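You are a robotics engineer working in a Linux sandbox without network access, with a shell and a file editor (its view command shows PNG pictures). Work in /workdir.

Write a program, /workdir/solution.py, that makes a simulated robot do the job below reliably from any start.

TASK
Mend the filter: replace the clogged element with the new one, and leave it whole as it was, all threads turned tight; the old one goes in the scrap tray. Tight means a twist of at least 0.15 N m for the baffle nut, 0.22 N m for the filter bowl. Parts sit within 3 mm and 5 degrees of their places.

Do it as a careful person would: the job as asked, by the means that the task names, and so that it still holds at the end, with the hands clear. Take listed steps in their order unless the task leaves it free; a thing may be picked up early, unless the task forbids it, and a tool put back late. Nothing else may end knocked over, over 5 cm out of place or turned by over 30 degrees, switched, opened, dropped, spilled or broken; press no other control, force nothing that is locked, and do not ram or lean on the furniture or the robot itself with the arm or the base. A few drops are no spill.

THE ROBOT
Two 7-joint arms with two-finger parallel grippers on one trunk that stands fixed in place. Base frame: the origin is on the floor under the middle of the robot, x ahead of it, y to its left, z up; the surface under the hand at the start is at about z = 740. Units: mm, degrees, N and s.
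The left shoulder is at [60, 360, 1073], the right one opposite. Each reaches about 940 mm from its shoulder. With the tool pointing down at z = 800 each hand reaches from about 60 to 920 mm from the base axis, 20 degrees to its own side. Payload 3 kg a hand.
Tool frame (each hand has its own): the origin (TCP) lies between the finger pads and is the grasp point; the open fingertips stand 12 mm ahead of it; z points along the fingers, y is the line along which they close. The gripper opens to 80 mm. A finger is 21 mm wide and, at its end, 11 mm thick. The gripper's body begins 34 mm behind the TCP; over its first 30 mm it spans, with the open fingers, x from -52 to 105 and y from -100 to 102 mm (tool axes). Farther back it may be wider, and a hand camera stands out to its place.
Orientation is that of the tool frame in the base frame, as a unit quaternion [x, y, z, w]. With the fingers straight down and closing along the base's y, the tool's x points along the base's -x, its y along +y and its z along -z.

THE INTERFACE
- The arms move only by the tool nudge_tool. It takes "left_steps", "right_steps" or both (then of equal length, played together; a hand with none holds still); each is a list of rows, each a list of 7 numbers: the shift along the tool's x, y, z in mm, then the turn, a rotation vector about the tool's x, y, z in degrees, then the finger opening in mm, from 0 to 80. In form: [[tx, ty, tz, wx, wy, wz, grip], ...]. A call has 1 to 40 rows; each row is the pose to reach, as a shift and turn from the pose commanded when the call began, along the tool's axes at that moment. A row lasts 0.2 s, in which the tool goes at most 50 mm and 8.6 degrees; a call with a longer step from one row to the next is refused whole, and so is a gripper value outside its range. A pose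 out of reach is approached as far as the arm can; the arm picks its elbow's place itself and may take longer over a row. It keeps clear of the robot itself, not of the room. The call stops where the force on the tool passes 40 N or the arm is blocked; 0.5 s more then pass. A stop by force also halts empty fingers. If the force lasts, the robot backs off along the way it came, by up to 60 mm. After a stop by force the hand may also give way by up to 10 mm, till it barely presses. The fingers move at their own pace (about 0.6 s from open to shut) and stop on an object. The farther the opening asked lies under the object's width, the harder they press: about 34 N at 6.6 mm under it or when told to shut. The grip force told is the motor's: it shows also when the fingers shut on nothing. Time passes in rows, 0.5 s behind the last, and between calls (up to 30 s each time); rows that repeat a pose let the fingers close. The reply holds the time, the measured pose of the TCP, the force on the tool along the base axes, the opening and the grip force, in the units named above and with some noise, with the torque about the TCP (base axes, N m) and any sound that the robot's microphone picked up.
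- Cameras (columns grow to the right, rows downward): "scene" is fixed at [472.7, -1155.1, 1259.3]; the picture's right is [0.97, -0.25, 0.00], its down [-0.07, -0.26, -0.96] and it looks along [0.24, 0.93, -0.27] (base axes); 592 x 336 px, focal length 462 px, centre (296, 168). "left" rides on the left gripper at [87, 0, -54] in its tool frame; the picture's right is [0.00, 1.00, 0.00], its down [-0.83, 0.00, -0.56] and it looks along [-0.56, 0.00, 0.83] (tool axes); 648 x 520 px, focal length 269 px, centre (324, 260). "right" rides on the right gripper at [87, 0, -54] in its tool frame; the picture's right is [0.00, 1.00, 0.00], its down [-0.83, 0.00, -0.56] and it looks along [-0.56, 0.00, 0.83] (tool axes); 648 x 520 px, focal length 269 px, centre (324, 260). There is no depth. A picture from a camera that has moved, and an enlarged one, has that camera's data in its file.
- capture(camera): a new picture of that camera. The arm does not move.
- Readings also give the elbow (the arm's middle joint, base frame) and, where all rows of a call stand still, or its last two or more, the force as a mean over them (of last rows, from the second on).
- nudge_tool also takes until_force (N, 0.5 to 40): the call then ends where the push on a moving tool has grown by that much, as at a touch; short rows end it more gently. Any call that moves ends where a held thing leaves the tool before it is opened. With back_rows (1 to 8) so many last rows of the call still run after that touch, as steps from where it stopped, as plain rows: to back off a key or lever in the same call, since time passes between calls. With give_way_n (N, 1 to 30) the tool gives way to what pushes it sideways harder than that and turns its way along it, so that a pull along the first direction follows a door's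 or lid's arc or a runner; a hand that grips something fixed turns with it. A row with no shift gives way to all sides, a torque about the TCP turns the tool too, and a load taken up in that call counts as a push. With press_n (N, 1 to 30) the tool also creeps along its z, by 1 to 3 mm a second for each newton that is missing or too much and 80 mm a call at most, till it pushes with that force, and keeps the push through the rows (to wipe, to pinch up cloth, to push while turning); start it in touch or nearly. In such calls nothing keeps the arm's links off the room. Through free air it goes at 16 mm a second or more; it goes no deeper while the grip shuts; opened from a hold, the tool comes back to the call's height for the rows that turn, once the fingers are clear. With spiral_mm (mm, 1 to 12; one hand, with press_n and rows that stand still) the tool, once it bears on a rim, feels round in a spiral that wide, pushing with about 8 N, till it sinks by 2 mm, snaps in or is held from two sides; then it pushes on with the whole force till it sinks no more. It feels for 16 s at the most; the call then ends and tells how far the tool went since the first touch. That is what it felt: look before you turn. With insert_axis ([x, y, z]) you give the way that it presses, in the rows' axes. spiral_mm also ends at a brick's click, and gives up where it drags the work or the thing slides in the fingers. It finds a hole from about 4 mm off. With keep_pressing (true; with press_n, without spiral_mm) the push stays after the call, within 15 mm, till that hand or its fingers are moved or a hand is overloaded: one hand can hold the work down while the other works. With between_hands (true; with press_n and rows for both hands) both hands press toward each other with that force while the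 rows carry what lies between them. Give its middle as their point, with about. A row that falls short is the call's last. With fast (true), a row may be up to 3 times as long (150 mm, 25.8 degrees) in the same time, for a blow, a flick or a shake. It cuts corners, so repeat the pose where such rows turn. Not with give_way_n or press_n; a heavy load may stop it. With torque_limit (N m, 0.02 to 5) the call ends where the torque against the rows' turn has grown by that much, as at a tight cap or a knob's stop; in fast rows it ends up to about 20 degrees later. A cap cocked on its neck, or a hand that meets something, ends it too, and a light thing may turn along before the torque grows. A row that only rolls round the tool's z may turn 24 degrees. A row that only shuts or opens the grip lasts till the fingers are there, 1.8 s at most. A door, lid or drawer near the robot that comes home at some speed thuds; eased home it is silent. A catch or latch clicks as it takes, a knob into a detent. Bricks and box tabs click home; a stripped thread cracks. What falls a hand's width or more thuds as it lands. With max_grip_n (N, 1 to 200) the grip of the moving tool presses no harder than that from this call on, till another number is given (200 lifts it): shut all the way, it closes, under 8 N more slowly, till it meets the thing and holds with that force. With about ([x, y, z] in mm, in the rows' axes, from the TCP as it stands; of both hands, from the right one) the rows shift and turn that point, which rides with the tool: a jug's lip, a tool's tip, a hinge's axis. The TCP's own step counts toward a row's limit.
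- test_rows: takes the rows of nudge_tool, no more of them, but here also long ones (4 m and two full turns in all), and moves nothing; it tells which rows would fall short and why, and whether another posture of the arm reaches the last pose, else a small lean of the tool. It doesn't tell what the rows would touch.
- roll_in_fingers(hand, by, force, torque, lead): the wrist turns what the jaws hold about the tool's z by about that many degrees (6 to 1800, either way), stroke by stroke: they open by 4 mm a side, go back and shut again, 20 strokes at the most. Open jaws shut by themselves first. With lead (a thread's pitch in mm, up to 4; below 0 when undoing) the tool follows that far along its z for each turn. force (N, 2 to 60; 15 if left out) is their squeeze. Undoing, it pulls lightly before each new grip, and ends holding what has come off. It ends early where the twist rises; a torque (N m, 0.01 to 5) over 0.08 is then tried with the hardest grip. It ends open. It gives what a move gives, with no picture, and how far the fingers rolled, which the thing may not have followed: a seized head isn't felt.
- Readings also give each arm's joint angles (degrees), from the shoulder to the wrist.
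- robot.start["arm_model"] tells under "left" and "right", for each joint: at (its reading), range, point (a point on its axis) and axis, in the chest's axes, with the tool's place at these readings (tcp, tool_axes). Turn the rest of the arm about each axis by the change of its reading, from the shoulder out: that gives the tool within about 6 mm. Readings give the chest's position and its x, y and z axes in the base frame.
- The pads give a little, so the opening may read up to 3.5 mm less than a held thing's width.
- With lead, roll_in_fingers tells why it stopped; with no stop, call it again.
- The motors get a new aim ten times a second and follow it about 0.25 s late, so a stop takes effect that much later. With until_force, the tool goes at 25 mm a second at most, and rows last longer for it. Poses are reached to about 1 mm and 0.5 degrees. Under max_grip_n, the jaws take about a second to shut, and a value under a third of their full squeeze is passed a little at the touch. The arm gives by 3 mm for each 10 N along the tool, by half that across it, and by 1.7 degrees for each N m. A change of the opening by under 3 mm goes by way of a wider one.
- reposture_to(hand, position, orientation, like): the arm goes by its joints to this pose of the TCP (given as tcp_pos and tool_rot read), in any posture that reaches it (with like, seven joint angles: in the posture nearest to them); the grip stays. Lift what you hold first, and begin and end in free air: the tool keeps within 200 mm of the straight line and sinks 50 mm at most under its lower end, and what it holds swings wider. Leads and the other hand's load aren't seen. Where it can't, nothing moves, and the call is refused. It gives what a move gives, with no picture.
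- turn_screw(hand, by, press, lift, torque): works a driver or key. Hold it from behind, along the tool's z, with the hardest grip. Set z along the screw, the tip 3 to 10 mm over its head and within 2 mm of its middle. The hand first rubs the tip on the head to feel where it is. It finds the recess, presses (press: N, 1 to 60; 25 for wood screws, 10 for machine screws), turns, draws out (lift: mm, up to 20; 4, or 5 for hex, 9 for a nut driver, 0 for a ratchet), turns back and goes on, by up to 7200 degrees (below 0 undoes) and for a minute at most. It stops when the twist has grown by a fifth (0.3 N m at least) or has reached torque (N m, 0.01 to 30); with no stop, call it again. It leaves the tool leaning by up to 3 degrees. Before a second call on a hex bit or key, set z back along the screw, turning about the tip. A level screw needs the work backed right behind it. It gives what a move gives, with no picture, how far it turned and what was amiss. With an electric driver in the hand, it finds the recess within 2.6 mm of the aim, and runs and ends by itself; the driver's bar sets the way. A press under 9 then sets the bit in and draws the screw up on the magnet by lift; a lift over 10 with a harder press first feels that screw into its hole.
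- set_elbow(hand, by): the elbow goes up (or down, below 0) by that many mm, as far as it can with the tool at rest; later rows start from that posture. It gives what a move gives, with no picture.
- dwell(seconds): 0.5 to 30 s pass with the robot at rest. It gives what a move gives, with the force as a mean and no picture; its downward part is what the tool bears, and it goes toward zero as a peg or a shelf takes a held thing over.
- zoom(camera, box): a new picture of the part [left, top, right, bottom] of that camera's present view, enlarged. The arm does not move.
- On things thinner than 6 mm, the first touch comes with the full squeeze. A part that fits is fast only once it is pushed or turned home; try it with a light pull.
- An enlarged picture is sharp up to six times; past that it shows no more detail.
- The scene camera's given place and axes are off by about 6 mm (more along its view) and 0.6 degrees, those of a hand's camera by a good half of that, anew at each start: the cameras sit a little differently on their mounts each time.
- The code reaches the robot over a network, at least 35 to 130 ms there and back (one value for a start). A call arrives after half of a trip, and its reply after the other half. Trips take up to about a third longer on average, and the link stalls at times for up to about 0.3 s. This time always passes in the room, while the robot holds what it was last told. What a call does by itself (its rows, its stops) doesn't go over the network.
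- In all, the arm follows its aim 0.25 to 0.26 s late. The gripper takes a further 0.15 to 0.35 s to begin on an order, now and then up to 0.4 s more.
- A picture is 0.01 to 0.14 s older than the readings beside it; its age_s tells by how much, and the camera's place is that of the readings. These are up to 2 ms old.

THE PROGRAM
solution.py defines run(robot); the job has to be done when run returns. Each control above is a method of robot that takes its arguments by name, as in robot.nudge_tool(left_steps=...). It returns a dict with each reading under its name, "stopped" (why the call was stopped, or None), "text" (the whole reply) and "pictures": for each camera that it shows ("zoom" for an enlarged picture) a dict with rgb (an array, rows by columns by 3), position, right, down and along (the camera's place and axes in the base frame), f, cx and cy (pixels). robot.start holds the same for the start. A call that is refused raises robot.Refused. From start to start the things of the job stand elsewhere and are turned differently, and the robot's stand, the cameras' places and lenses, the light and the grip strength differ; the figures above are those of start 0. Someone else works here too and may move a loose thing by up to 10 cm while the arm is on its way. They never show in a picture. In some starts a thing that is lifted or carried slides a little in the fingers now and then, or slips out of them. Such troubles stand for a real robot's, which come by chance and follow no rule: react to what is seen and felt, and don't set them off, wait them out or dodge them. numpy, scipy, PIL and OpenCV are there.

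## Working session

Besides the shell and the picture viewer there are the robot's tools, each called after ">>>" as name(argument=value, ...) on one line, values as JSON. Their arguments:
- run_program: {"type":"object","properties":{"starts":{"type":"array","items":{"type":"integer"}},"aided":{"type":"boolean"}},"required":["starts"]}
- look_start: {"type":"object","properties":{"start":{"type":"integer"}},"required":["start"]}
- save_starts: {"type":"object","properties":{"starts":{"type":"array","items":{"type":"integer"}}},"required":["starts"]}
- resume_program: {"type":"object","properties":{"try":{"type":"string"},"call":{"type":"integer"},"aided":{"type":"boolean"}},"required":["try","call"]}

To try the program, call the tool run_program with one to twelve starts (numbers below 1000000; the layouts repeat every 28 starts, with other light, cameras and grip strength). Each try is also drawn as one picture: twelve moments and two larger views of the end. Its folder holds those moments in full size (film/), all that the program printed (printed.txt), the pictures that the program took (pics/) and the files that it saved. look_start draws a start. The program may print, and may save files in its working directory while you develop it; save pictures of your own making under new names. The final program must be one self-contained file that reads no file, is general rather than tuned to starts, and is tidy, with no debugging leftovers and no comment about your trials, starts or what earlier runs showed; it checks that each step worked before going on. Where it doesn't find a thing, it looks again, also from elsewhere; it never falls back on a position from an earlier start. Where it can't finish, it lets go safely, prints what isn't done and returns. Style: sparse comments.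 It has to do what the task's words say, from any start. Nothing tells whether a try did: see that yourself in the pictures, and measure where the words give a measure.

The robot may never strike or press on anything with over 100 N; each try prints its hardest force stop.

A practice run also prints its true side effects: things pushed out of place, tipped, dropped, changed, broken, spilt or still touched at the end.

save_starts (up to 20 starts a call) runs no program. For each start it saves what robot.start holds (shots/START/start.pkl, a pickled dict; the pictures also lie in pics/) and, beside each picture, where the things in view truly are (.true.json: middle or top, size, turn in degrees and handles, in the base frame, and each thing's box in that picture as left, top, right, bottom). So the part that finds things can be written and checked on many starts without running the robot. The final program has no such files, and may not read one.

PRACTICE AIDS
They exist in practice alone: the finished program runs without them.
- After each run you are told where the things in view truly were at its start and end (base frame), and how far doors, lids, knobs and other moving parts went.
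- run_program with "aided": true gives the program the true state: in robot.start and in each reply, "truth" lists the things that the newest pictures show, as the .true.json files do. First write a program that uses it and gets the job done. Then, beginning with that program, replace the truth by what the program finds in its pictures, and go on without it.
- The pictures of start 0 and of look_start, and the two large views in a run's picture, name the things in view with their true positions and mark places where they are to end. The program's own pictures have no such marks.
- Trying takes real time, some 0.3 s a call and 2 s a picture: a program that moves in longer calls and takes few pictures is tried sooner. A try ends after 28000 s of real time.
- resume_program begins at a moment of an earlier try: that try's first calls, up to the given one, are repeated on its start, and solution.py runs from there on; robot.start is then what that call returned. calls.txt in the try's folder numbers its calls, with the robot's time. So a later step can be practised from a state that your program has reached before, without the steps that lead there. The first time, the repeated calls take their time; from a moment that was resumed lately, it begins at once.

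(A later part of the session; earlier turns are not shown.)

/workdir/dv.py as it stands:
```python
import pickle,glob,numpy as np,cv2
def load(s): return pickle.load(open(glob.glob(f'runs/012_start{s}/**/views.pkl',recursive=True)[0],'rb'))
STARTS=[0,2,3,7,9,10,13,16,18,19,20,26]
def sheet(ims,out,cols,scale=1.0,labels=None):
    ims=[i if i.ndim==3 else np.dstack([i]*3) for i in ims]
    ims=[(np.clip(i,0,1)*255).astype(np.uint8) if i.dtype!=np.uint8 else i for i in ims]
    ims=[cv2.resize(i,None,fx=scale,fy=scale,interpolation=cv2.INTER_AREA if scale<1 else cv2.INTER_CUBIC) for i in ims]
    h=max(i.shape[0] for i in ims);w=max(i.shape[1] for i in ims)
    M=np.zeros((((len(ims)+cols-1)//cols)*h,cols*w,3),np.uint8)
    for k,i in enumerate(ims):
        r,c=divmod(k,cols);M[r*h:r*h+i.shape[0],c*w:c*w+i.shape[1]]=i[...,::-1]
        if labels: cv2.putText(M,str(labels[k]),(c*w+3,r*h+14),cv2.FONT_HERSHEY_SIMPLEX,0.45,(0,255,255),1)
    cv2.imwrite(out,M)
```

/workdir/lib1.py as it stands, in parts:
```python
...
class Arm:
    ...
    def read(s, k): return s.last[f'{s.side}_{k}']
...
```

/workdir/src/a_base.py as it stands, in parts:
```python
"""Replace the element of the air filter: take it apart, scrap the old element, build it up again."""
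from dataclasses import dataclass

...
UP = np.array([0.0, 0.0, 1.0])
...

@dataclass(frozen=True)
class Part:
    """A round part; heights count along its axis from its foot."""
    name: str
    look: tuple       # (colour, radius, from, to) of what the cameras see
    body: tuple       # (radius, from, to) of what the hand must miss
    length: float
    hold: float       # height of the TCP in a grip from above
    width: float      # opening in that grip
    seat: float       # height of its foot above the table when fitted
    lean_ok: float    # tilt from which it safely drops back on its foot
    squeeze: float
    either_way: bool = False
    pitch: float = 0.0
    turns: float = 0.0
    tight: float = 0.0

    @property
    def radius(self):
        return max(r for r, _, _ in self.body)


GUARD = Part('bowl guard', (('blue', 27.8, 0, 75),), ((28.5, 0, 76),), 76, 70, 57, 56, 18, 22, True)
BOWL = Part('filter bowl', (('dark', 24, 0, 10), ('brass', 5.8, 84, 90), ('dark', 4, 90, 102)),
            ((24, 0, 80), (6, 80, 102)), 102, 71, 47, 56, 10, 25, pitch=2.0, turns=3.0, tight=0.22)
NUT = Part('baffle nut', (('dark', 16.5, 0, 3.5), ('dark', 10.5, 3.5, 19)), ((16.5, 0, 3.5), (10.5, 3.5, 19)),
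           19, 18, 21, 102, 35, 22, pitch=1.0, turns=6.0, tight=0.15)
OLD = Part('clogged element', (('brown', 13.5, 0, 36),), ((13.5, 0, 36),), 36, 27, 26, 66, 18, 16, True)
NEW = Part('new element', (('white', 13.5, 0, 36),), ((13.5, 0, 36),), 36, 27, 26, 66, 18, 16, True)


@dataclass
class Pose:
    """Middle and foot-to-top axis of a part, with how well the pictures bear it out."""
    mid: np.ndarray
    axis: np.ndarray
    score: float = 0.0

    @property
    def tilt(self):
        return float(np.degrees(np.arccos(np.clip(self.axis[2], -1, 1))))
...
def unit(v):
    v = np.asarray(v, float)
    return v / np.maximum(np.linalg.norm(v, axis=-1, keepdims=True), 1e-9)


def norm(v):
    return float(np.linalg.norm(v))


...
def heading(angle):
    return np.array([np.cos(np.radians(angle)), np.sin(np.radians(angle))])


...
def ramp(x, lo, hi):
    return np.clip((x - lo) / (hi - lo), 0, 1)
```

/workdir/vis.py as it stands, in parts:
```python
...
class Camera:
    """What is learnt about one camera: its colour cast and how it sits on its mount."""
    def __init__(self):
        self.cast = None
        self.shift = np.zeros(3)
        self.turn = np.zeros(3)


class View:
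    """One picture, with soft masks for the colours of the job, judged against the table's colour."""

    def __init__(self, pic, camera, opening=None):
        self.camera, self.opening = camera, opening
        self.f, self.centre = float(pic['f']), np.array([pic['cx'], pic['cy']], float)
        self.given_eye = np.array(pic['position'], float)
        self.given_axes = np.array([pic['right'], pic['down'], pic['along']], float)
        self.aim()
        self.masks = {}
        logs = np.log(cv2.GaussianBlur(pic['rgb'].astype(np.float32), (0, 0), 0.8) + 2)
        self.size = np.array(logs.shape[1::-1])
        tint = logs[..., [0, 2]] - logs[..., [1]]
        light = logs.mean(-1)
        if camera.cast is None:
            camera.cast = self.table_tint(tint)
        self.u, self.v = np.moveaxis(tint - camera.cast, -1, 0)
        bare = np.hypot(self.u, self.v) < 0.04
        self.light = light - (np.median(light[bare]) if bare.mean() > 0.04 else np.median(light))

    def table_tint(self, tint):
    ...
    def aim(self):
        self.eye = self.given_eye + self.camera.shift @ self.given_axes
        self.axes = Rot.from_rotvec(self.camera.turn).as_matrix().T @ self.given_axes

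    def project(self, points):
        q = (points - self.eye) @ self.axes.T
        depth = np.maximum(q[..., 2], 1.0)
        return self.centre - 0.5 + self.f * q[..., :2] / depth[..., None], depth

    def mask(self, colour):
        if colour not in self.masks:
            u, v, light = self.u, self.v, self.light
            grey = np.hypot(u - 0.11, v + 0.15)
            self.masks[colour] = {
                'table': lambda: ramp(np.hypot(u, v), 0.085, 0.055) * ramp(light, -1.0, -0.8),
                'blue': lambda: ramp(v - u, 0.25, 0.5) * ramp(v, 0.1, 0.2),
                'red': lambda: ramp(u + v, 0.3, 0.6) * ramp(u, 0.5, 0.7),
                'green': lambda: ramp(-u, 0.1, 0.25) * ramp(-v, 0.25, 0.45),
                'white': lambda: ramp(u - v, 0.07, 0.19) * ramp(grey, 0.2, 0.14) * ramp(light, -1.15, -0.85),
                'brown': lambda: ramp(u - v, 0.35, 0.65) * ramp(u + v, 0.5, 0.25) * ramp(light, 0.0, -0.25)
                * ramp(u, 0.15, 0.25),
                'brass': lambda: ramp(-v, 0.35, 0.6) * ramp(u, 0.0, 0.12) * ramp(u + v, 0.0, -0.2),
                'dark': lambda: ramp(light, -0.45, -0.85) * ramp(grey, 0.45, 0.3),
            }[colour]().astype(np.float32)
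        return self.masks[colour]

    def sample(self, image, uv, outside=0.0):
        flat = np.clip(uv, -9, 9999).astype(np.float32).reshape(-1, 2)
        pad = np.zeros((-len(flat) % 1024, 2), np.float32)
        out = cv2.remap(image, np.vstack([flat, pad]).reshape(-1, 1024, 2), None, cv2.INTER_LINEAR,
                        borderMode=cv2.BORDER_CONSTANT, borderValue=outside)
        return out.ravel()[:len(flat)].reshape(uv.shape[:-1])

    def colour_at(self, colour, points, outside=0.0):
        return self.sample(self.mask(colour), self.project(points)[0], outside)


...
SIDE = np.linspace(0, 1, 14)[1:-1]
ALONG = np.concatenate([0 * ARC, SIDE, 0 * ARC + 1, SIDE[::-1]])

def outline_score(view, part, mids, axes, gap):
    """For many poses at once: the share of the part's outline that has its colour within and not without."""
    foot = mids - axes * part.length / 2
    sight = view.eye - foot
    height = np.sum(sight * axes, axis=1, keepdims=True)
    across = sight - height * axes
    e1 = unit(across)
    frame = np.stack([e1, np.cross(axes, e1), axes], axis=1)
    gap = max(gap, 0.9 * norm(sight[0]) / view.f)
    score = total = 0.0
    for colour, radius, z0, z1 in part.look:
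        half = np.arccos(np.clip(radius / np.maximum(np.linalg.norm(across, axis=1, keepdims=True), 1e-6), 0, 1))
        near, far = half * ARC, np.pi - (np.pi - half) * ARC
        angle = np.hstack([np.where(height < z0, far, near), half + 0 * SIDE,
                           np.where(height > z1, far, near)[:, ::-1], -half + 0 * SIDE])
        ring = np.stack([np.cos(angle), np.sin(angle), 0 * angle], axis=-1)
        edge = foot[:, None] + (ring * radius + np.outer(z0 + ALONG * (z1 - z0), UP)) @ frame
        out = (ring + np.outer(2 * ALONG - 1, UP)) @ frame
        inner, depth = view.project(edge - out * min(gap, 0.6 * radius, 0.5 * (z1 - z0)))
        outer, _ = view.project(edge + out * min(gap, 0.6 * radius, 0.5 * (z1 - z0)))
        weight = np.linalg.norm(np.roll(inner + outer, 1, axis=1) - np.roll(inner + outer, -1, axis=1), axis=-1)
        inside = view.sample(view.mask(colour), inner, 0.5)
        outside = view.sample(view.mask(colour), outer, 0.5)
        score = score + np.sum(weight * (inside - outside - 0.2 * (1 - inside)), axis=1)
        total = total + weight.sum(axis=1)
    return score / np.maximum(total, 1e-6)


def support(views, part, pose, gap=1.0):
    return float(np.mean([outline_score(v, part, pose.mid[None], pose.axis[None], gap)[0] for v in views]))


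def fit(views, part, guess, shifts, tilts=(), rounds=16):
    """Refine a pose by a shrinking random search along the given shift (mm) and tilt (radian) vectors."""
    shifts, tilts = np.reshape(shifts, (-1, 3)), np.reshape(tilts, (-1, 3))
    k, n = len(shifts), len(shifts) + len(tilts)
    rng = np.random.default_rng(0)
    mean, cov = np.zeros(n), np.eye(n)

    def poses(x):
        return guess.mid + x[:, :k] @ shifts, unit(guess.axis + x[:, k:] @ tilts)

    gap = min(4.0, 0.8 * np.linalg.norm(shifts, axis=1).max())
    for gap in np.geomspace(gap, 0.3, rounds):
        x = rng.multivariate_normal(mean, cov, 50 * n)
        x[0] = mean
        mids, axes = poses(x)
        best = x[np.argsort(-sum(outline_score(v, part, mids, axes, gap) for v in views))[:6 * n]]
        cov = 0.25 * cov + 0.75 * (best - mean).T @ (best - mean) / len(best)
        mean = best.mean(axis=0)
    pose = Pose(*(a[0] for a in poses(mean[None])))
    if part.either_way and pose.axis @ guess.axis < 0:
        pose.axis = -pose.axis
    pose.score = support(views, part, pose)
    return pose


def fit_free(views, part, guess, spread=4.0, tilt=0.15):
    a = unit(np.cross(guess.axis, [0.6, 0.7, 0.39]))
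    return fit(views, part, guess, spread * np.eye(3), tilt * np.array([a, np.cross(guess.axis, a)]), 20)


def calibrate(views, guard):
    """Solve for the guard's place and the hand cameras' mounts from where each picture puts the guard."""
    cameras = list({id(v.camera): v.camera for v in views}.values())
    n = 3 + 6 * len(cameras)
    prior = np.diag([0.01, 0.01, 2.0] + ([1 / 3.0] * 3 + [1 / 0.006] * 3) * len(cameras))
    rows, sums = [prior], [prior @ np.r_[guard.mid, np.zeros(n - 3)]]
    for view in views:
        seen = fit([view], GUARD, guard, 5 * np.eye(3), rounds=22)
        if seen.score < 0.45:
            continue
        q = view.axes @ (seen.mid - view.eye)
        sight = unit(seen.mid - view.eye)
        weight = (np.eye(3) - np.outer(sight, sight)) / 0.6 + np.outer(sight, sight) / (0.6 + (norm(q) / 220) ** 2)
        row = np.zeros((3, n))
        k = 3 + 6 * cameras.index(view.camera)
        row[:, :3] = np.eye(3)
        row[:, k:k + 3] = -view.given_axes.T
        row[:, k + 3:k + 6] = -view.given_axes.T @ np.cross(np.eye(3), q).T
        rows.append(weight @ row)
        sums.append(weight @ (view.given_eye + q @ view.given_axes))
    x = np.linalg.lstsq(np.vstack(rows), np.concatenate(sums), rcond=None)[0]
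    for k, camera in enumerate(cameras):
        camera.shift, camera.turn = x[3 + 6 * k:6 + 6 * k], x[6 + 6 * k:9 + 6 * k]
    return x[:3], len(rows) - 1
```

View /tmp/o.png

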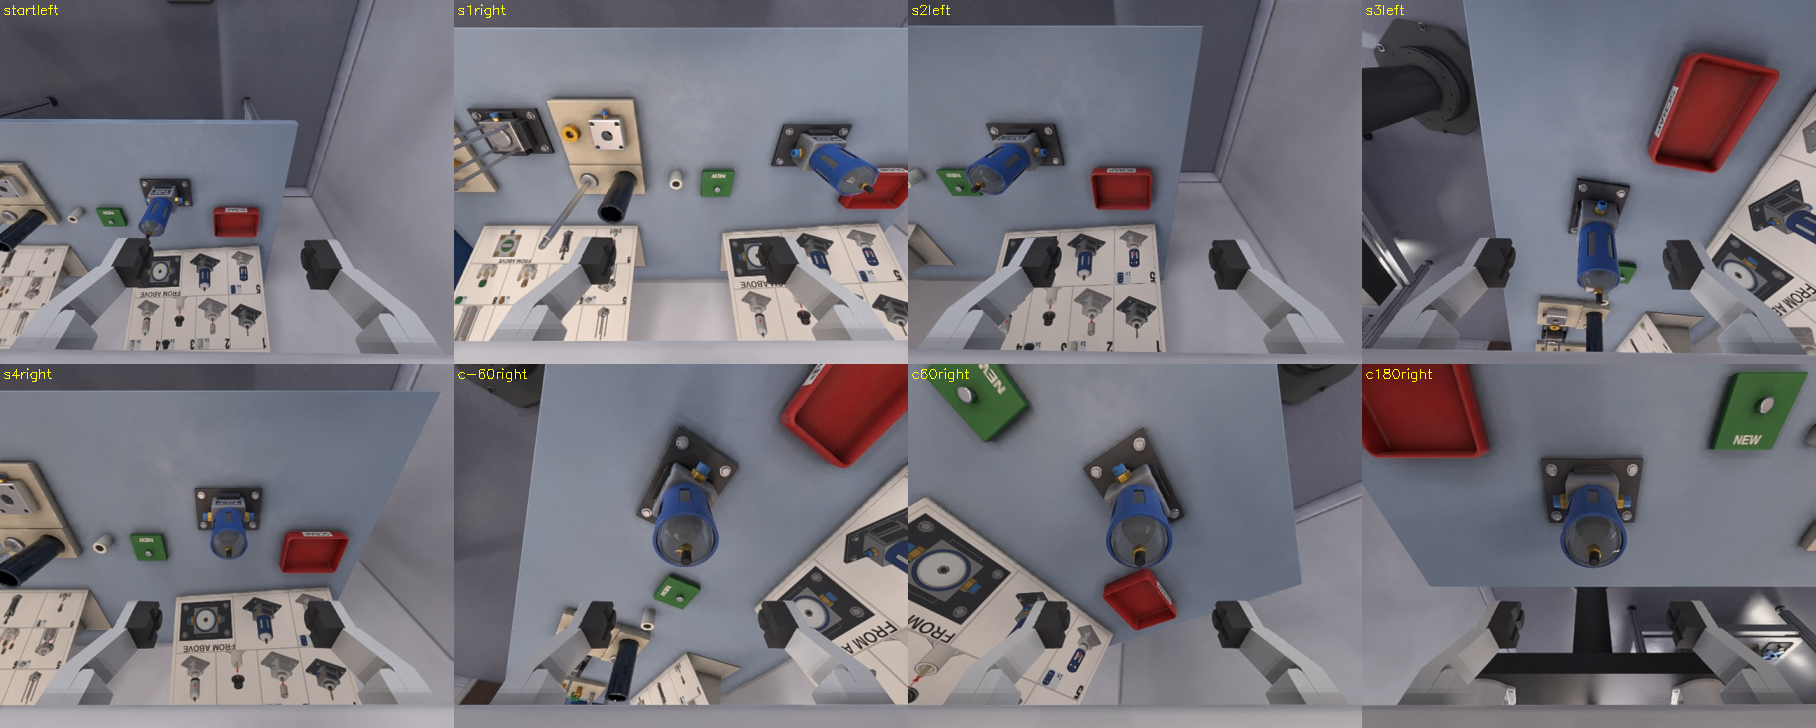

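```bash
cd /workdir && python3 - <<'EOF'
s=open('src/b_vision.py').read()
s=s.replace('''    def __init__(self, pic, camera, opening=None):
        self.camera, self.opening = camera, opening
''','''    def __init__(self, pic, camera, rows=None, level=None):
        self.camera = camera
''')
s=s.replace("pic['rgb'].astype(np.float32)","pic['rgb'][:rows].astype(np.float32)")
s=s.replace('''        self.light = light - (np.median(light[bare]) if bare.mean() > 0.04 else np.median(light))
''','''        if level is not None:
            self.light = light - np.median(light) + level
        else:
            self.light = light - np.median(light[bare] if bare.mean() > 0.04 else light)
''')
s=s.replace('''def calibrate(views''','''AXES = unit([a for a in np.ndindex(3, 3, 3) if a != (1, 1, 1)] - np.ones(3))


def search(views, part, box):
    """The best pose of a part whose first colour lies within box (lower and upper corner)."""
    colour, radius, z0, z1 = part.look[0]
    step = min(6.0, 0.7 * radius)
    grid = np.stack(np.meshgrid(*map(np.arange, *box, [step] * 3), indexing='ij'), axis=-1).astype(np.float32)
    votes, seen = np.zeros((2,) + grid.shape[:3], np.float32)
    for view in views:
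        vote = view.colour_at(colour, grid, -1.0)
        votes += np.maximum(vote, 0)
        seen += vote >= 0
    votes = (votes / np.maximum(seen + 0.3, 2.3)) ** 2
    peak = ndimage.gaussian_filter(votes, 0.5 * radius / step) - ndimage.gaussian_filter(votes, 1.5 * radius / step)
    tops = np.argwhere((peak == ndimage.maximum_filter(peak, 5)) & (peak > 0.03))
    rng = np.random.default_rng(0)
    guesses = []
    for top in tops[np.argsort(-peak[tuple(tops.T)])[:12]]:
        axes = np.repeat(AXES, 20, axis=0)
        mids = grid[tuple(top)] + axes * (part.length - z0 - z1) / 2 + rng.normal(0, 0.3 * radius, axes.shape)
        near = seeing(views, grid[tuple(top)])
        scores = sum(outline_score(v, part, mids, axes, 5.0) for v in near) / max(len(near), 2) + 0 * mids[:, 0]
        for group in (abs(axes[:, 2]) > 0.9, abs(axes[:, 2]) < 0.9):
            best = np.argmax(scores + group)
            guesses.append(Pose(mids[best], axes[best], scores[best]))
    guesses = sorted(guesses, key=lambda g: -g.score)[:6]
    poses = [fit_free(seeing(views, g.mid), part, g, tilt=0.25) for g in guesses if len(seeing(views, g.mid)) > 1]
    return max(poses, key=lambda p: p.score, default=None)


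def seeing(views, point):
    return [v for v in views if v.colour_at('table', point[None], -1.0)[0] >= 0]


def calibrate(views''')
open('src/b_vision.py','w').write(s)
EOF
cat src/a_base.py src/b_vision.py > vis.py
cat > /tmp/common.py <<'EOF'
import sys,time; sys.path.insert(0,'/workdir')
from dv import *
from vis import *
np.set_printoptions(precision=2,suppress=True,linewidth=220)
def prep(s):
    V=load(s); T={}
    for x in V:
        for t in x[3]: T[t['name']]=t
    F=np.array(T['bowl guard']['centre'])
    cams={k:Camera() for k in('scene','left','right')}
    views={}
    for tag,side,pic,tr,_ in V:
        views[tag+side[0]]=v=View(pic,cams[side],rows=None if 'z' in tag or side=='scene' else 332); v.rgb=pic['rgb']
    zs=[v for k,v in views.items() if 'z' in k]
    P,n=calibrate(zs,Pose(F+[3,-3,0],UP))
    for v in views.values(): v.aim()
    return T,P,views,[v for k,v in views.items() if 'z' not in k and k!='starts']
EOF
cat > /tmp/t4.py <<'EOF'
from common import *
for s in STARTS:
    T,P,views,wide=prep(s)
    t=time.time()
    p=search(wide,NEW,((500,-650,745),(980,450,800)))
    n=T['new element']
    print(s,p.mid-n['centre'],round(p.tilt),n['tilt'],round(p.score,2),len(seeing(wide,p.mid)),round(time.time()-t,1),[round(support([v],NEW,p),2) for v in seeing(wide,p.mid)])
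    t=time.time()
    p=search([views[k] for k in ('startl','startr','s1r','s2l')],GUARD,((500,-650,800),(980,450,870)))
    print('     guard',p.mid-P,round(p.tilt),round(p.score,2),round(time.time()-t,1))
EOF
cd /tmp && (cd /workdir && PYTHONPATH=/tmp python3 /tmp/t4.py)
```

```text
Traceback (most recent call last):
  File "/tmp/t4.py", line 1, in <module>
    from common import *
  File "/tmp/common.py", line 2, in <module>
    from dv import *
  File "/workdir/dv.py", line 1, in <module>
    import pickle,glob,numpy as np,cv2
ModuleNotFoundError: No module named 'cv2'
```

```bash
cd /workdir && python3 /tmp/t4.py
```

```text
0 [0.84 0.57 0.44] 38 37 0.72 8 3.1 [0.76, 0.87, 0.81, 0.83, 0.66, 0.68, 0.61, 0.58]
     guard [-0.12 -0.53  0.59] 1 0.59 0.9
2 [-135.18 -449.05   -3.64] 129 0 0.52 2 2.6 [0.53, 0.51]
     guard [-0.25 -0.56 -0.59] 0 0.54 1.5
3 [-0.99 -0.62  2.16] 2 0 0.8 3 2.1 [0.81, 0.85, 0.73]
     guard [-0.66 -0.44  0.1 ] 0 0.53 1.1
7 [-0.41 -0.82  2.68] 1 0 0.73 3 2.0 [0.59, 0.93, 0.68]
     guard [ 0.01 -1.    0.86] 1 0.49 1.1
9 [ -83.96 -397.82    1.92] 98 0 0.57 2 2.4 [0.58, 0.55]
     guard [-0.03  0.02 -0.41] 179 0.44 1.1
10 [  10.21 -264.75  -12.73] 164 0 0.48 3 3.1 [0.54, 0.53, 0.37]
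     guard [-0.08 -0.55  0.02] 1 0.59 2.5
13 [-0.21 -0.4   1.31] 88 90 0.56 9 3.1 [0.65, 0.66, 0.87, 0.73, 0.54, 0.28, 0.61, 0.87, -0.14]
     guard [ 0.39 -0.27  0.17] 1 0.5 1.5
16 [0.32 0.13 1.01] 88 90 0.77 7 2.7 [0.79, 0.83, 0.82, 0.97, 0.47, 0.78, 0.76]
     guard [-0.02 -0.01 -0.52] 180 0.57 1.0
18 [ 0.32 -0.2   2.03] 2 0 0.61 5 3.0 [0.62, 0.58, 0.62, 0.19, 0.6]
     guard [-0.16 -0.47 -0.26] 1 0.58 1.2
19 [-0.91  0.56  2.01] 1 0 0.86 9 2.8 [0.97, 0.86, 0.99, 0.83, 0.69, 0.92, 0.97, 0.91, 0.58]
     guard [-0.26  0.92  1.37] 1 0.48 1.2
20 [ 0.47 -0.72  0.22] 1 0 0.74 9 3.3 [0.72, 0.73, 0.93, 0.69, 0.61, 0.75, 0.89, 0.66, 0.68]
     guard [ 0.1  -0.56  0.45] 1 0.54 1.1
26 [-1.15 -0.58 -1.11] 178 0 0.81 8 2.8 [0.84, 0.85, 0.79, 0.85, 0.67, 0.7, 0.89, 0.89]
     guard [-0.08 -0.49  0.34] 1 0.55 1.1
```

```bash
cd /workdir && python3 - <<'EOF'
s=open('src/b_vision.py').read()
i=s.index('AXES = unit'); j=s.index('def calibrate')
s=s[:i]+'''AXES = unit([a for a in np.ndindex(3, 3, 3) if a != (1, 1, 1)] - np.ones(3))


def search(views, part, low, high):
    """Likely poses of a part between two corners, the best first."""
    colour, radius, z0, z1 = part.look[0]
    step = min(6.0, 0.7 * radius)
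    grid = np.stack(np.meshgrid(*map(np.arange, low, high, [step] * 3), indexing='ij'), axis=-1).astype(np.float32)
    pro, con = np.zeros((2,) + grid.shape[:3], np.float32)
    for view in views:
        uv = view.project(grid)[0]
        pro += view.sample(view.mask(colour), uv)
        con += view.sample(2 * view.mask('table') + 0.25 * (1 - view.mask(colour)), uv)
    votes = (pro / (pro + con + 0.5)) ** 2 * (pro > 1.2)
    peak = ndimage.gaussian_filter(votes, 0.5 * radius / step) - ndimage.gaussian_filter(votes, 1.5 * radius / step)
    tops = np.argwhere((peak == ndimage.maximum_filter(peak, 5)) & (peak > 0.03))
    axes = np.repeat(AXES, 20, axis=0)
    around = axes * (part.length - z0 - z1) / 2 + np.random.default_rng(0).normal(0, 0.3 * radius, axes.shape)
    guesses = []
    for top in tops[np.argsort(-peak[tuple(tops.T)])[:24]]:
        mids = grid[tuple(top)] + around
        scores = agreement(seeing(views, mids[0]), part, mids, axes, 4.0, min(3, len(views)))
        for group in (abs(axes[:, 2]) > 0.9, abs(axes[:, 2]) < 0.9):
            best = np.argmax(scores + group)
            guesses.append(Pose(mids[best], axes[best], scores[best]))
    guesses = [g for g in sorted(guesses, key=lambda g: -g.score)[:6] if g.score > 0.15]
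    return sorted((fit_free(views, part, g, tilt=0.25) for g in guesses), key=lambda p: -p.score)


'''+s[j:]
i=s.index('def support('); j=s.index('def fit(')
s=s[:i]+'''def seeing(views, point):
    return [v for v in views if np.all(abs(v.project(point)[0] - v.size / 2) < v.size / 2)]


def agreement(views, part, mids, axes, gap, count):
    """Mean outline score of the best few views, since the others may be blocked."""
    scores = [outline_score(v, part, mids, axes, gap) for v in views] + [np.zeros(len(mids))] * (count - len(views))
    return np.sort(scores, axis=0)[-count:].mean(axis=0)


'''+s[j:]
s=s.replace('''    rng = np.random.default_rng(0)
    mean, cov = np.zeros(n), np.eye(n)
''','''    rng = np.random.default_rng(0)
    mean, cov = np.zeros(n), np.eye(n)
    count, views = min(3, len(views)), seeing(views, guess.mid)
''')
s=s.replace("best = x[np.argsort(-sum(outline_score(v, part, mids, axes, gap) for v in views))[:6 * n]]","best = x[np.argsort(-agreement(views, part, mids, axes, gap, max(count, len(views) - 2)))[:6 * n]]")
s=s.replace('''    if part.either_way and pose.axis @ guess.axis < 0:
        pose.axis = -pose.axis
    pose.score = support(views, part, pose)
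''','''    if part.either_way and pose.axis[2] < 0:
        pose.axis = -pose.axis
    pose.score = float(agreement(views, part, pose.mid[None], pose.axis[None], 1.0, count)[0])
''')
open('src/b_vision.py','w').write(s)
EOF
cat src/a_base.py src/b_vision.py > vis.py
cat > /tmp/t4.py <<'EOF'
from common import *
for s in STARTS:
    T,P,views,wide=prep(s)
    t=time.time()
    ps=search(wide,NEW,(500,-650,745),(980,450,800)); p=ps[0]
    n=T['new element']
    print(s,p.mid-n['centre'],round(p.tilt),n['tilt'],round(p.score,2),len(seeing(wide,p.mid)),round(time.time()-t,1),[(q.mid.round().tolist(),round(q.score,2)) for q in ps if norm(q.mid-p.mid)>15][:2])
    t=time.time()
    ps=search([views[k] for k in ('startl','startr','s1r','s2l')],GUARD,(500,-650,800),(980,450,870)); p=ps[0]
    print('     guard',p.mid-P,round(p.tilt),round(p.score,2),round(time.time()-t,1),[(q.mid.round().tolist(),round(q.score,2)) for q in ps if norm(q.mid-p.mid)>15][:2])
EOF
python3 /tmp/t4.py
```

```text
0 [0.72 0.83 0.36] 38 37 0.85 8 2.6 [([825.0, -447.0, 754.0], 0.53), ([825.0, -448.0, 750.0], 0.52)]
     guard [ 0.32 -1.03  0.14] 0 0.63 0.9 [([743.0, -104.0, 790.0], 0.44)]
2 [  34.83 -328.23   -5.99] 46 0 0.55 4 3.6 [([982.0, -441.0, 741.0], 0.41), ([651.0, -401.0, 757.0], 0.38)]
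     guard [-0.05 -0.46 -0.5 ] 0 0.62 1.0 [([736.0, -46.0, 799.0], 0.31)]
3 [-0.95 -0.62  1.97] 2 0 0.8 3 3.7 [([822.0, -397.0, 755.0], 0.57), ([822.0, -397.0, 751.0], 0.57)]
     guard [-0.2   0.21  0.6 ] 0 0.59 1.1 [([739.0, -52.0, 794.0], 0.38)]
7 [-0.39 -0.82  2.67] 2 0 0.73 3 3.6 [([822.0, -347.0, 754.0], 0.5), ([826.0, -347.0, 761.0], 0.49)]
     guard [-0.   -0.99  0.86] 1 0.49 1.2 [([743.0, 23.0, 797.0], 0.38), ([730.0, 6.0, 814.0], 0.29)]
9 [ 0.33 -0.22  2.  ] 0 0 0.59 8 5.6 [([932.0, -25.0, 759.0], 0.48), ([703.0, -135.0, 737.0], 0.32)]
     guard [-0.09 -0.11 -0.78] 1 0.54 1.1 [([734.0, -96.0, 798.0], 0.31)]
10 [-0.11  0.28  0.14] 1 0 0.88 7 5.1 [([827.0, -448.0, 752.0], 0.55), ([820.0, -446.0, 759.0], 0.51)]
     guard [ 0.02 -0.45 -0.86] 1 0.64 0.8 [([741.0, -74.0, 786.0], 0.43)]
13 [-0.25 -0.31  1.24] 89 90 0.82 9 5.4 [([949.0, 105.0, 748.0], 0.51), ([824.0, -448.0, 757.0], 0.51)]
     guard [0.27 0.44 0.2 ] 0 0.54 1.1 [([728.0, -89.0, 810.0], 0.32)]
16 [0.44 0.62 1.16] 88 90 0.88 7 4.0 [([824.0, -398.0, 750.0], 0.53), ([821.0, -397.0, 756.0], 0.47)]
     guard [-0.14 -0.07  0.94] 0 0.62 0.7 [([710.0, -44.0, 829.0], 0.22)]
18 [ 0.38 -0.15  2.14] 2 0 0.61 5 2.9 [([824.0, -348.0, 750.0], 0.56), ([824.0, -348.0, 751.0], 0.55)]
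     guard [-0.02 -0.17 -0.33] 1 0.6 0.7 [([741.0, 25.0, 816.0], 0.25)]
19 [-1.23  0.54  2.32] 1 0 0.99 9 3.7 [([824.0, -346.0, 754.0], 0.49), ([826.0, -345.0, 761.0], 0.47)]
     guard [-0.06  1.27 -0.19] 0 0.48 0.6 [([737.0, 2.0, 796.0], 0.38)]
20 [ 0.83 -0.9   0.61] 1 0 0.87 9 4.5 [([823.0, -497.0, 750.0], 0.58), ([828.0, -499.0, 756.0], 0.57)]
     guard [-0.15 -0.17  0.77] 0 0.6 0.8 [([743.0, -155.0, 792.0], 0.44)]
26 [-1.18 -0.52 -0.44] 1 0 0.89 8 4.1 [([821.0, -448.0, 754.0], 0.53), ([821.0, -448.0, 754.0], 0.53)]
     guard [-0.22 -0.57  0.1 ] 1 0.57 0.7 [([734.0, -83.0, 801.0], 0.33)]
```

```bash
cd /workdir && cat > /tmp/t5.py <<'EOF'
from common import *
ims=[];lab=[]
for s in (2,9,18):
    T,P,views,wide=prep(s)
    n=np.array(T['new element']['centre'])
    a=[];b=[]
    for k,v in views.items():
        if v not in wide or k=='startl': continue
        uv,d=v.project(n); h=45*v.f/d
        M=np.array([[2*h/200,0,uv[0]-h],[0,2*h/200,uv[1]-h]])
        w=lambda im: cv2.warpAffine(im,M,(200,200),flags=cv2.INTER_LINEAR|cv2.WARP_INVERSE_MAP)
        a.append(w(v.rgb)); b.append(w(v.mask('white')))
        lab.append(k+' %.2f'%outline_score(v,NEW,n[None],UP[None],1.0)[0])
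    ims+=a+b; lab+=['']*len(b)
sheet(ims,'/tmp/o.png',8,1,lab)
EOF
python3 /tmp/t5.py
```

```text
(no output)
```

View /tmp/o.png

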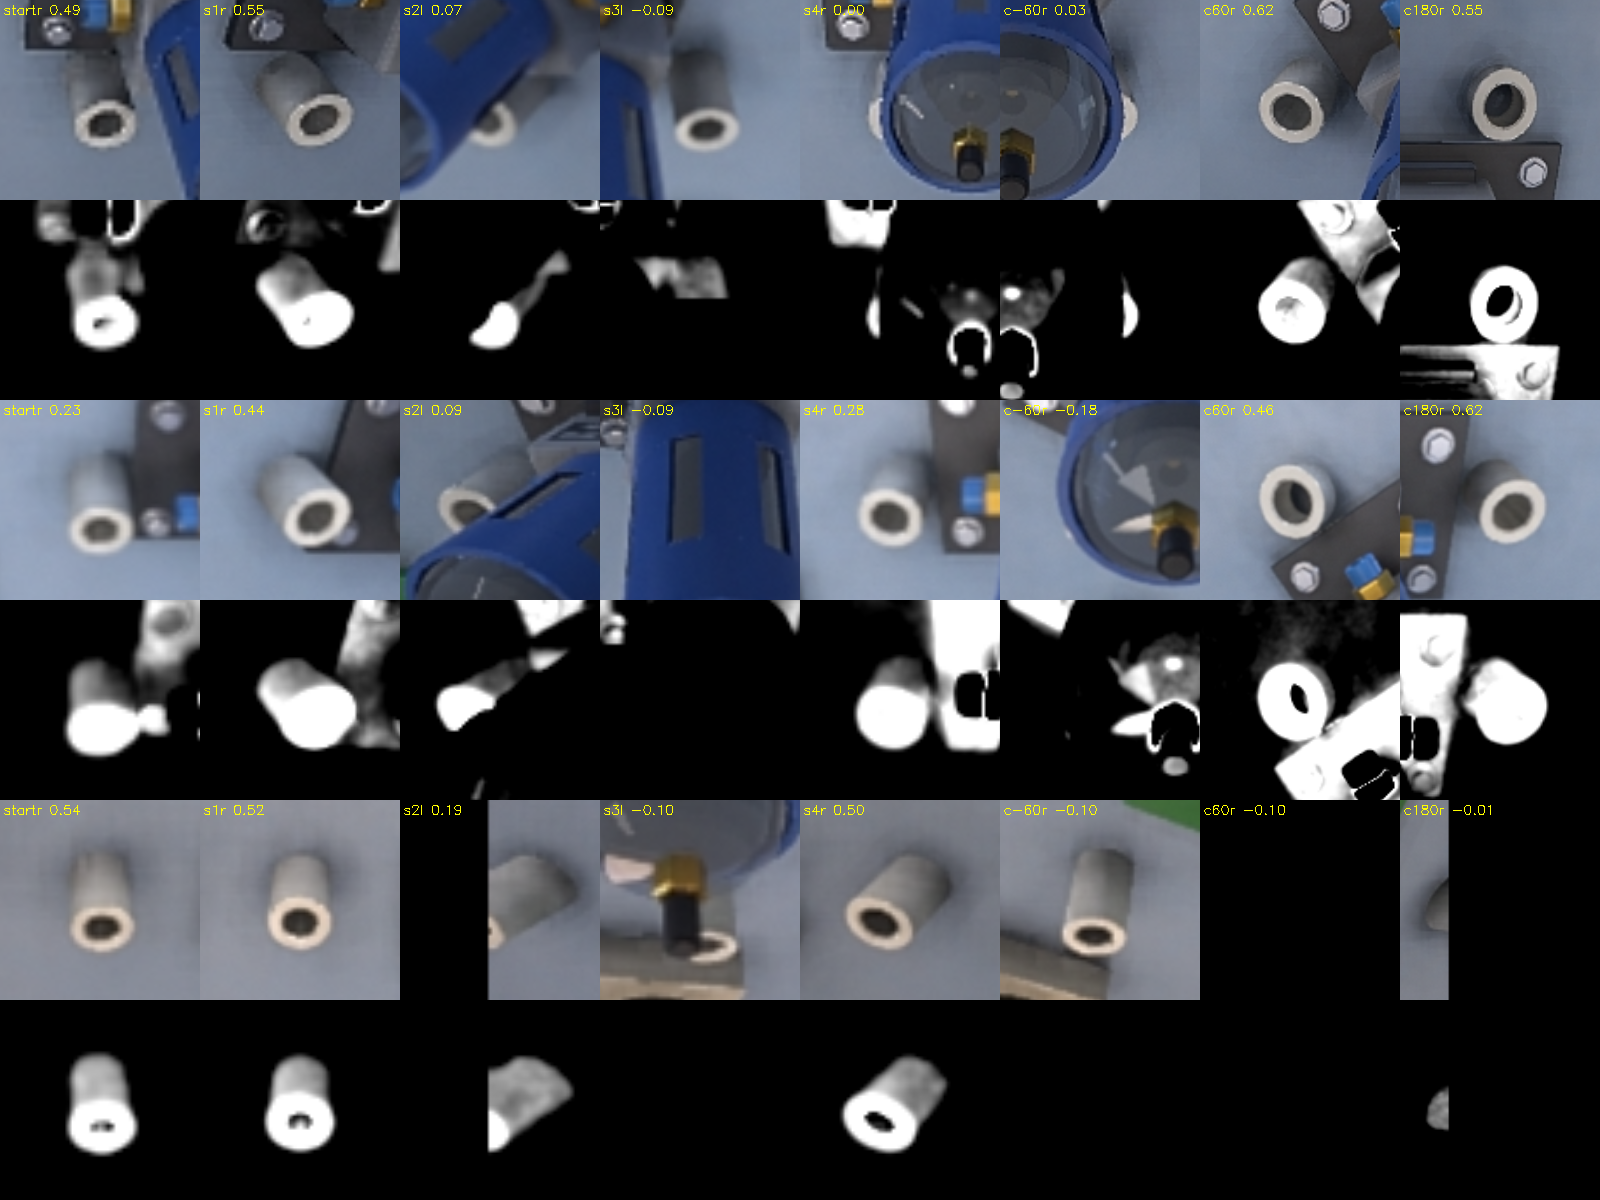

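```bash
cd /workdir && python3 - <<'EOF'
s=open('src/b_vision.py').read()
s=s.replace("""                'brown': lambda""","""                'pale': lambda: self.mask('white') * ramp(light, -0.6, -0.1),
                'brown': lambda""")
s=s.replace('''    return score / np.maximum(total, 1e-6)
''','''    if part.bore:
        face = foot + axes * part.length * (height > part.length / 2)
        facing = abs(np.sum(unit(view.eye - face) * axes, axis=1))
        for radius, inward in ((part.bore, 1), (part.radius, -1)):
            (lit, depth), (dim, _) = (view.project(face[:, None] + (RING * (radius + side * min(gap, 2.5))) @ frame)
                                      for side in (inward, -inward))
            step = np.tanh((view.sample(view.light, lit) - view.sample(view.light, dim)) / 0.3)
            weight = 30 * facing * radius * view.f / depth[:, 0]
            score = score + weight * np.mean(step * view.sample(view.mask(part.look[0][0]), lit), axis=1)
            total = total + weight
    return score / np.maximum(total, 1e-6)
''')
s=s.replace('''ALONG = np''','''RING = np.array([[*heading(a), 0] for a in range(0, 360, 18)])
ALONG = np''')
s=s.replace("colour, radius, z0, z1 = part.look[0]\n    step","colour, radius, height = part.spot\n    step")
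s=s.replace("axes * (part.length - z0 - z1) / 2","axes * (part.length / 2 - height)")
open('src/b_vision.py','w').write(s)
s=open('src/a_base.py').read()
i=s.index('@dataclass(frozen'); j=s.index('@dataclass\nclass Pose')
s=s[:i]+'''@dataclass(frozen=True)
class Part:
    """A round part; heights count along its axis from its foot."""
    name: str
    spot: tuple       # (colour, radius, height) of the patch that is searched for
    look: tuple       # (colour, radius, from, to) of each piece that the cameras see
    body: tuple       # (radius, from, to) of each piece that takes up room
    hold: float       # height of the TCP in the grip
    width: float      # opening in that grip
    seat: float       # height of its foot above the table when fitted
    lean_ok: float    # tilt from which it safely drops back on its foot
    squeeze: float
    bore: float = 0.0
    either_way: bool = False
    pitch: float = 0.0
    turns: float = 0.0
    tight: float = 0.0

    @property
    def radius(self):
        return max(r for r, _, _ in self.body)

    @property
    def length(self):
        return self.body[-1][2]


GUARD = Part('bowl guard', ('blue', 28, 38), (('blue', 27.8, 0, 75),), ((28.5, 0, 76),),
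             hold=70, width=57, seat=56, lean_ok=18, squeeze=22, either_way=True)
BOWL = Part('filter bowl', ('brass', 7, 87), (('dark', 24, 0, 10), ('brass', 5.8, 84, 90), ('dark', 4, 90, 102)),
            ((24, 0, 80), (7, 80, 102)), hold=71, width=47, seat=56, lean_ok=10, squeeze=25,
            pitch=2.0, turns=3.0, tight=0.22)
NUT = Part('baffle nut', ('dark', 13, 6), (('dark', 16.5, 0, 3.5), ('dark', 10.5, 3.5, 19)),
           ((16.5, 0, 3.5), (10.5, 3.5, 19)), hold=18, width=21, seat=102, lean_ok=30, squeeze=22,
           pitch=1.0, turns=6.0, tight=0.15)
OLD = Part('clogged element', ('brown', 13, 20), (('brown', 13.5, 0, 36),), ((13.5, 0, 36),),
           hold=27, width=26, seat=66, lean_ok=18, squeeze=16, bore=8.5, either_way=True)
NEW = replace(OLD, name='new element', spot=('pale', 13, 26), look=(('white', 13.5, 0, 36),))


'''+s[j:]
s=s.replace("import dataclass","import dataclass, replace")
open('src/a_base.py','w').write(s)
EOF
cat src/a_base.py src/b_vision.py > vis.py; python3 /tmp/t4.py | grep -v guard
```

```text
0 [0.55 1.32 0.17] 37 37 0.82 8 6.3 [([825.0, -447.0, 754.0], 0.5), ([825.0, -447.0, 754.0], 0.5)]
2 [  28.7  -326.43   -6.54] 48 0 0.51 4 5.3 [([954.0, 70.0, 748.0], 0.45), ([774.0, -400.0, 746.0], 0.34)]
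3 [-0.27 -1.   -0.13] 4 0 0.71 4 3.0 [([822.0, -397.0, 755.0], 0.53), ([822.0, -397.0, 755.0], 0.53)]
7 [-0.03 -1.16  0.79] 3 0 0.66 3 3.7 [([824.0, -348.0, 756.0], 0.48), ([824.0, -348.0, 756.0], 0.48)]
9 [ 0.48 -0.15  0.34] 2 0 0.7 8 7.0 [([932.0, -24.0, 756.0], 0.42), ([821.0, -447.0, 759.0], 0.35)]
10 [  17.02 -267.3   -21.05] 57 0 0.54 4 5.9 [([932.0, -305.0, 754.0], 0.43), ([952.0, -54.0, 749.0], 0.34)]
13 [-0.22 -0.26  1.33] 89 90 0.76 9 4.1 [([824.0, -448.0, 757.0], 0.5), ([824.0, -448.0, 757.0], 0.5)]
16 [0.79 0.26 0.98] 88 90 0.77 7 6.0 [([824.0, -398.0, 753.0], 0.48), ([1034.0, -147.0, 675.0], 0.47)]
18 [ 1.22 -0.44  0.1 ] 5 0 0.67 5 4.4 [([825.0, -347.0, 753.0], 0.52), ([825.0, -347.0, 753.0], 0.52)]
19 [-1.2   0.65  1.08] 0 0 0.88 9 4.5 [([824.0, -346.0, 754.0], 0.49), ([824.0, -346.0, 754.0], 0.49)]
20 [ 0.48 -0.7  -0.92] 1 0 0.84 9 5.3 [([824.0, -496.0, 753.0], 0.52), ([824.0, -496.0, 754.0], 0.52)]
26 [-1.22 -0.63 -1.14] 1 0 0.87 8 6.4 [([822.0, -448.0, 753.0], 0.51), ([822.0, -448.0, 753.0], 0.51)]
```

```bash
cd /workdir && cat > /tmp/t6.py <<'EOF'
from common import *
ims=[]
for s in STARTS:
    T,P,allv,views=prep(s); part=NEW
    n=np.array(T['new element']['centre'])
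    colour, radius, height = part.spot
    step = min(6.0, 0.7 * radius); low,high=(500,-650,745),(980,450,800)
    grid = np.stack(np.meshgrid(*map(np.arange, low, high, [step] * 3), indexing='ij'), axis=-1).astype(np.float32)
    pro, con = np.zeros((2,) + grid.shape[:3], np.float32)
    for view in views:
        uv = view.project(grid)[0]
        pro += view.sample(view.mask(colour), uv)
        con += view.sample(2 * view.mask('table') + 0.25 * (1 - view.mask(colour)), uv)
    votes = (pro / (pro + con + 0.5)) ** 2 * (pro > 1.2)
    peak = ndimage.gaussian_filter(votes, 0.5 * radius / step) - ndimage.gaussian_filter(votes, 1.5 * radius / step)
    tops = np.argwhere((peak == ndimage.maximum_filter(peak, 5)) & (peak > 0.0))
    tops=tops[np.argsort(-peak[tuple(tops.T)])]
    G=grid[tuple(tops.T)]
    k=np.argmin(np.linalg.norm(G-n,axis=1)); print(s,'rank',k,'of',len(G),G[k]-n,peak[tuple(tops[k])],peak[tuple(tops[min(23,len(tops)-1)])])
    if s in(2,10,9): ims+= [votes.max(2),peak.max(2)*5]
sheet(ims,'/tmp/o.png',2,4)
EOF
python3 /tmp/t6.py
```

```text
0 rank 0 of 113 [ 2.  4. -1.] 0.51113296 0.29036865
2 rank 45 of 66 [ 6. -3. 11.] 0.13679715 0.28455842
3 rank 0 of 80 [  2.  -5. -13.] 0.49081653 0.2931363
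7 rank 2 of 109 [-5.  2.  5.] 0.41762877 0.3154976
9 rank 21 of 52 [-7. -5. 11.] 0.24405368 0.24073532
10 rank 36 of 89 [-4. -7.  9.] 0.27806962 0.33875614
13 rank 2 of 70 [ 4.  0. -1.] 0.4282685 0.2928849
16 rank 0 of 105 [-1.  1.  5.] 0.56984854 0.31874722
18 rank 6 of 67 [-3. -3.  5.] 0.40448666 0.32014903
19 rank 0 of 104 [ -4.   1. -13.] 0.5377309 0.33267027
20 rank 0 of 109 [  1.   0. -13.] 0.4941709 0.29450977
26 rank 0 of 110 [-3.  1. -9.] 0.49516347 0.30689088
```

View /tmp/o.png

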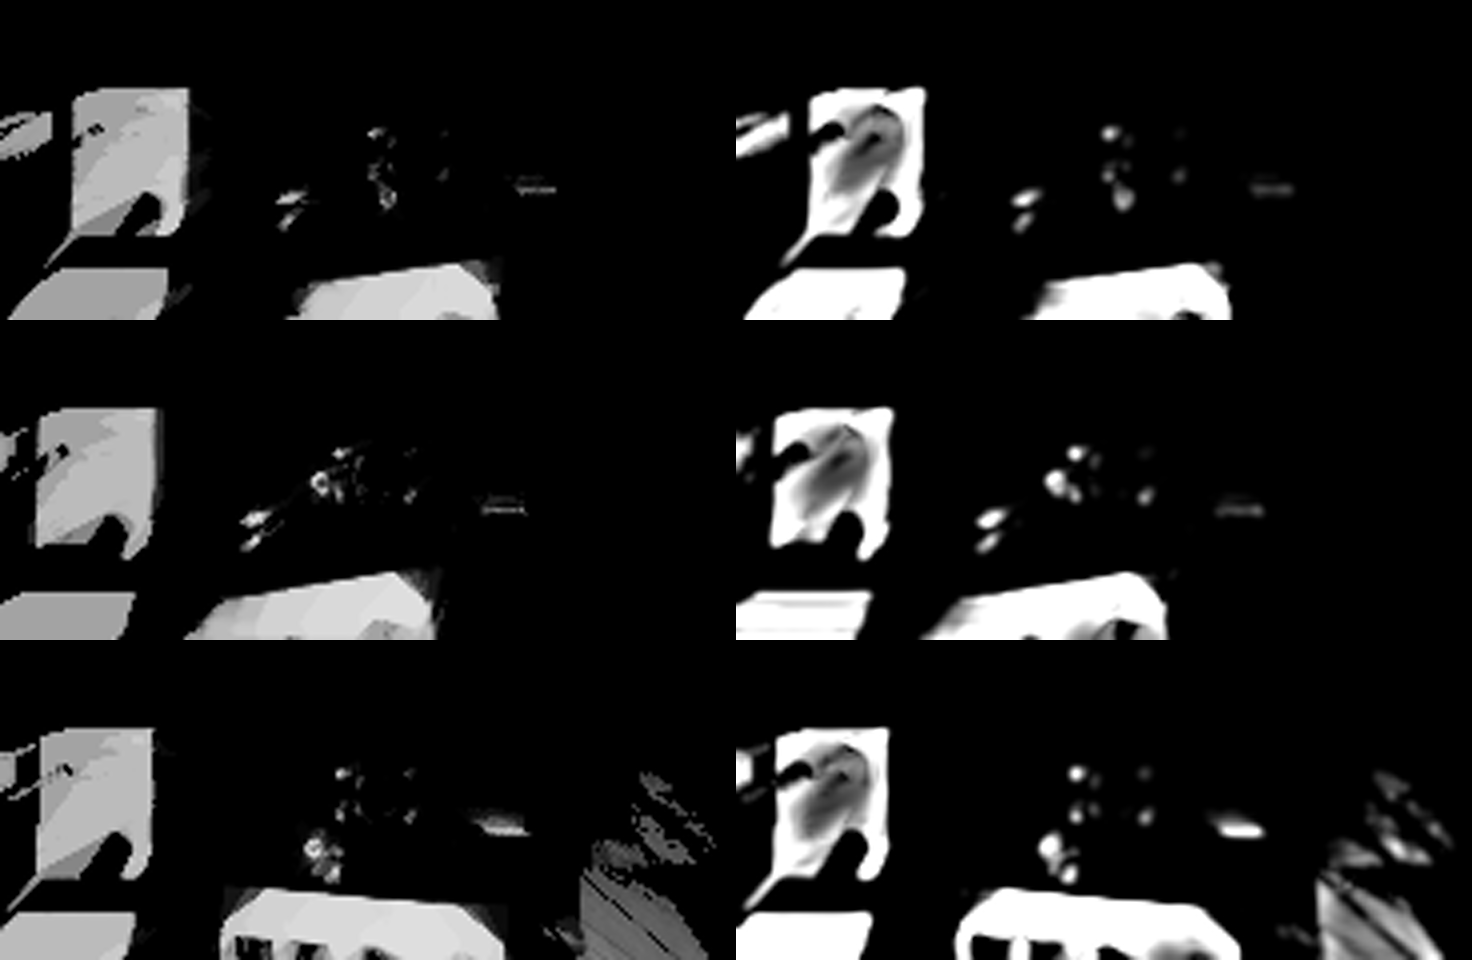

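```bash
cd /workdir && python3 - <<'EOF'
s=open('src/b_vision.py').read()
old=s[s.index("    peak = ndimage.gaussian_filter(votes"):s.index("    axes = np.repeat")]
new='''    size = round(3.4 * radius / step)
    large = ndimage.grey_dilation(ndimage.grey_opening(votes, (size, size, 1)), (3, 3, 3))
    peak = ndimage.gaussian_filter(np.maximum(votes - large, 0), 0.5 * radius / step)
    tops = np.argwhere((peak == ndimage.maximum_filter(peak, (5, 5, 7))) & (peak > 0.03))
'''
s=s.replace(old,new)
open('src/b_vision.py','w').write(s)
EOF
cat src/a_base.py src/b_vision.py > vis.py; python3 /tmp/t4.py 
```

```text
0 [0.55 1.32 0.16] 37 37 0.82 8 5.4 [([825.0, -447.0, 754.0], 0.5), ([825.0, -447.0, 754.0], 0.5)]
     guard [ 0.31 -1.03  0.13] 0 0.63 1.2 [([737.0, -101.0, 797.0], 0.42)]
2 [  28.7  -326.43   -6.54] 48 0 0.51 4 4.4 [([947.0, 65.0, 755.0], 0.4), ([652.0, -404.0, 750.0], 0.33)]
     guard [ 0.04 -0.22 -1.49] 1 0.6 0.6 [([742.0, -53.0, 789.0], 0.38)]
3 [-0.27 -1.   -0.13] 4 0 0.71 4 4.1 [([822.0, -397.0, 755.0], 0.53), ([822.0, -397.0, 755.0], 0.53)]
     guard [-0.21  0.22  0.6 ] 0 0.59 0.8 [([739.0, -52.0, 794.0], 0.38)]
7 [-0.   -1.14  0.85] 3 0 0.66 3 3.0 [([824.0, -348.0, 756.0], 0.48), ([824.0, -348.0, 756.0], 0.48)]
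     guard [ 12.68  13.02 -36.12] 56 0.39 0.7 []
9 [191.19 146.75  -1.86] 44 0 0.42 7 4.9 [([821.0, -447.0, 759.0], 0.35), ([821.0, -447.0, 759.0], 0.35)]
     guard [-0.09 -0.11 -0.8 ] 1 0.54 0.9 [([739.0, -106.0, 798.0], 0.38)]
10 [ 0.01  0.18 -0.8 ] 0 0 0.84 7 6.5 [([827.0, -448.0, 751.0], 0.54), ([827.0, -448.0, 751.0], 0.54)]
     guard [ 0.02 -0.46 -0.85] 1 0.64 0.8 [([738.0, -76.0, 790.0], 0.37)]
13 [-0.22 -0.26  1.33] 89 90 0.76 9 7.0 [([824.0, -448.0, 757.0], 0.5), ([824.0, -448.0, 757.0], 0.5)]
     guard [ 0.43  0.64 -0.82] 0 0.52 0.8 [([728.0, -89.0, 810.0], 0.32)]
16 [0.79 0.26 0.99] 88 90 0.77 7 6.4 [([825.0, -398.0, 752.0], 0.48), ([825.0, -398.0, 752.0], 0.48)]
     guard [-0.02 -0.02 -0.56] 0 0.6 0.6 [([743.0, -48.0, 818.0], 0.23)]
18 [ 1.22 -0.44  0.1 ] 5 0 0.67 5 4.3 [([825.0, -347.0, 753.0], 0.52), ([825.0, -347.0, 753.0], 0.52)]
     guard [ 0.07 -0.01 -1.38] 2 0.59 0.8 [([728.0, 8.0, 814.0], 0.29)]
19 [-1.2   0.65  1.08] 0 0 0.88 9 5.0 [([824.0, -346.0, 754.0], 0.49), ([824.0, -346.0, 754.0], 0.49)]
     guard [-0.06  1.26 -0.19] 0 0.48 0.9 [([737.0, 2.0, 796.0], 0.36)]
20 [ 0.48 -0.7  -0.92] 1 0 0.84 9 4.6 [([824.0, -496.0, 753.0], 0.52), ([824.0, -497.0, 755.0], 0.52)]
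     guard [-0.15 -0.17  0.79] 0 0.6 1.0 [([743.0, -155.0, 792.0], 0.44)]
26 [-1.21 -0.63 -1.15] 1 0 0.87 8 6.2 [([822.0, -448.0, 753.0], 0.51), ([822.0, -448.0, 753.0], 0.51)]
     guard [-0.22 -0.58  0.09] 1 0.57 0.7 [([734.0, -83.0, 801.0], 0.33)]
```

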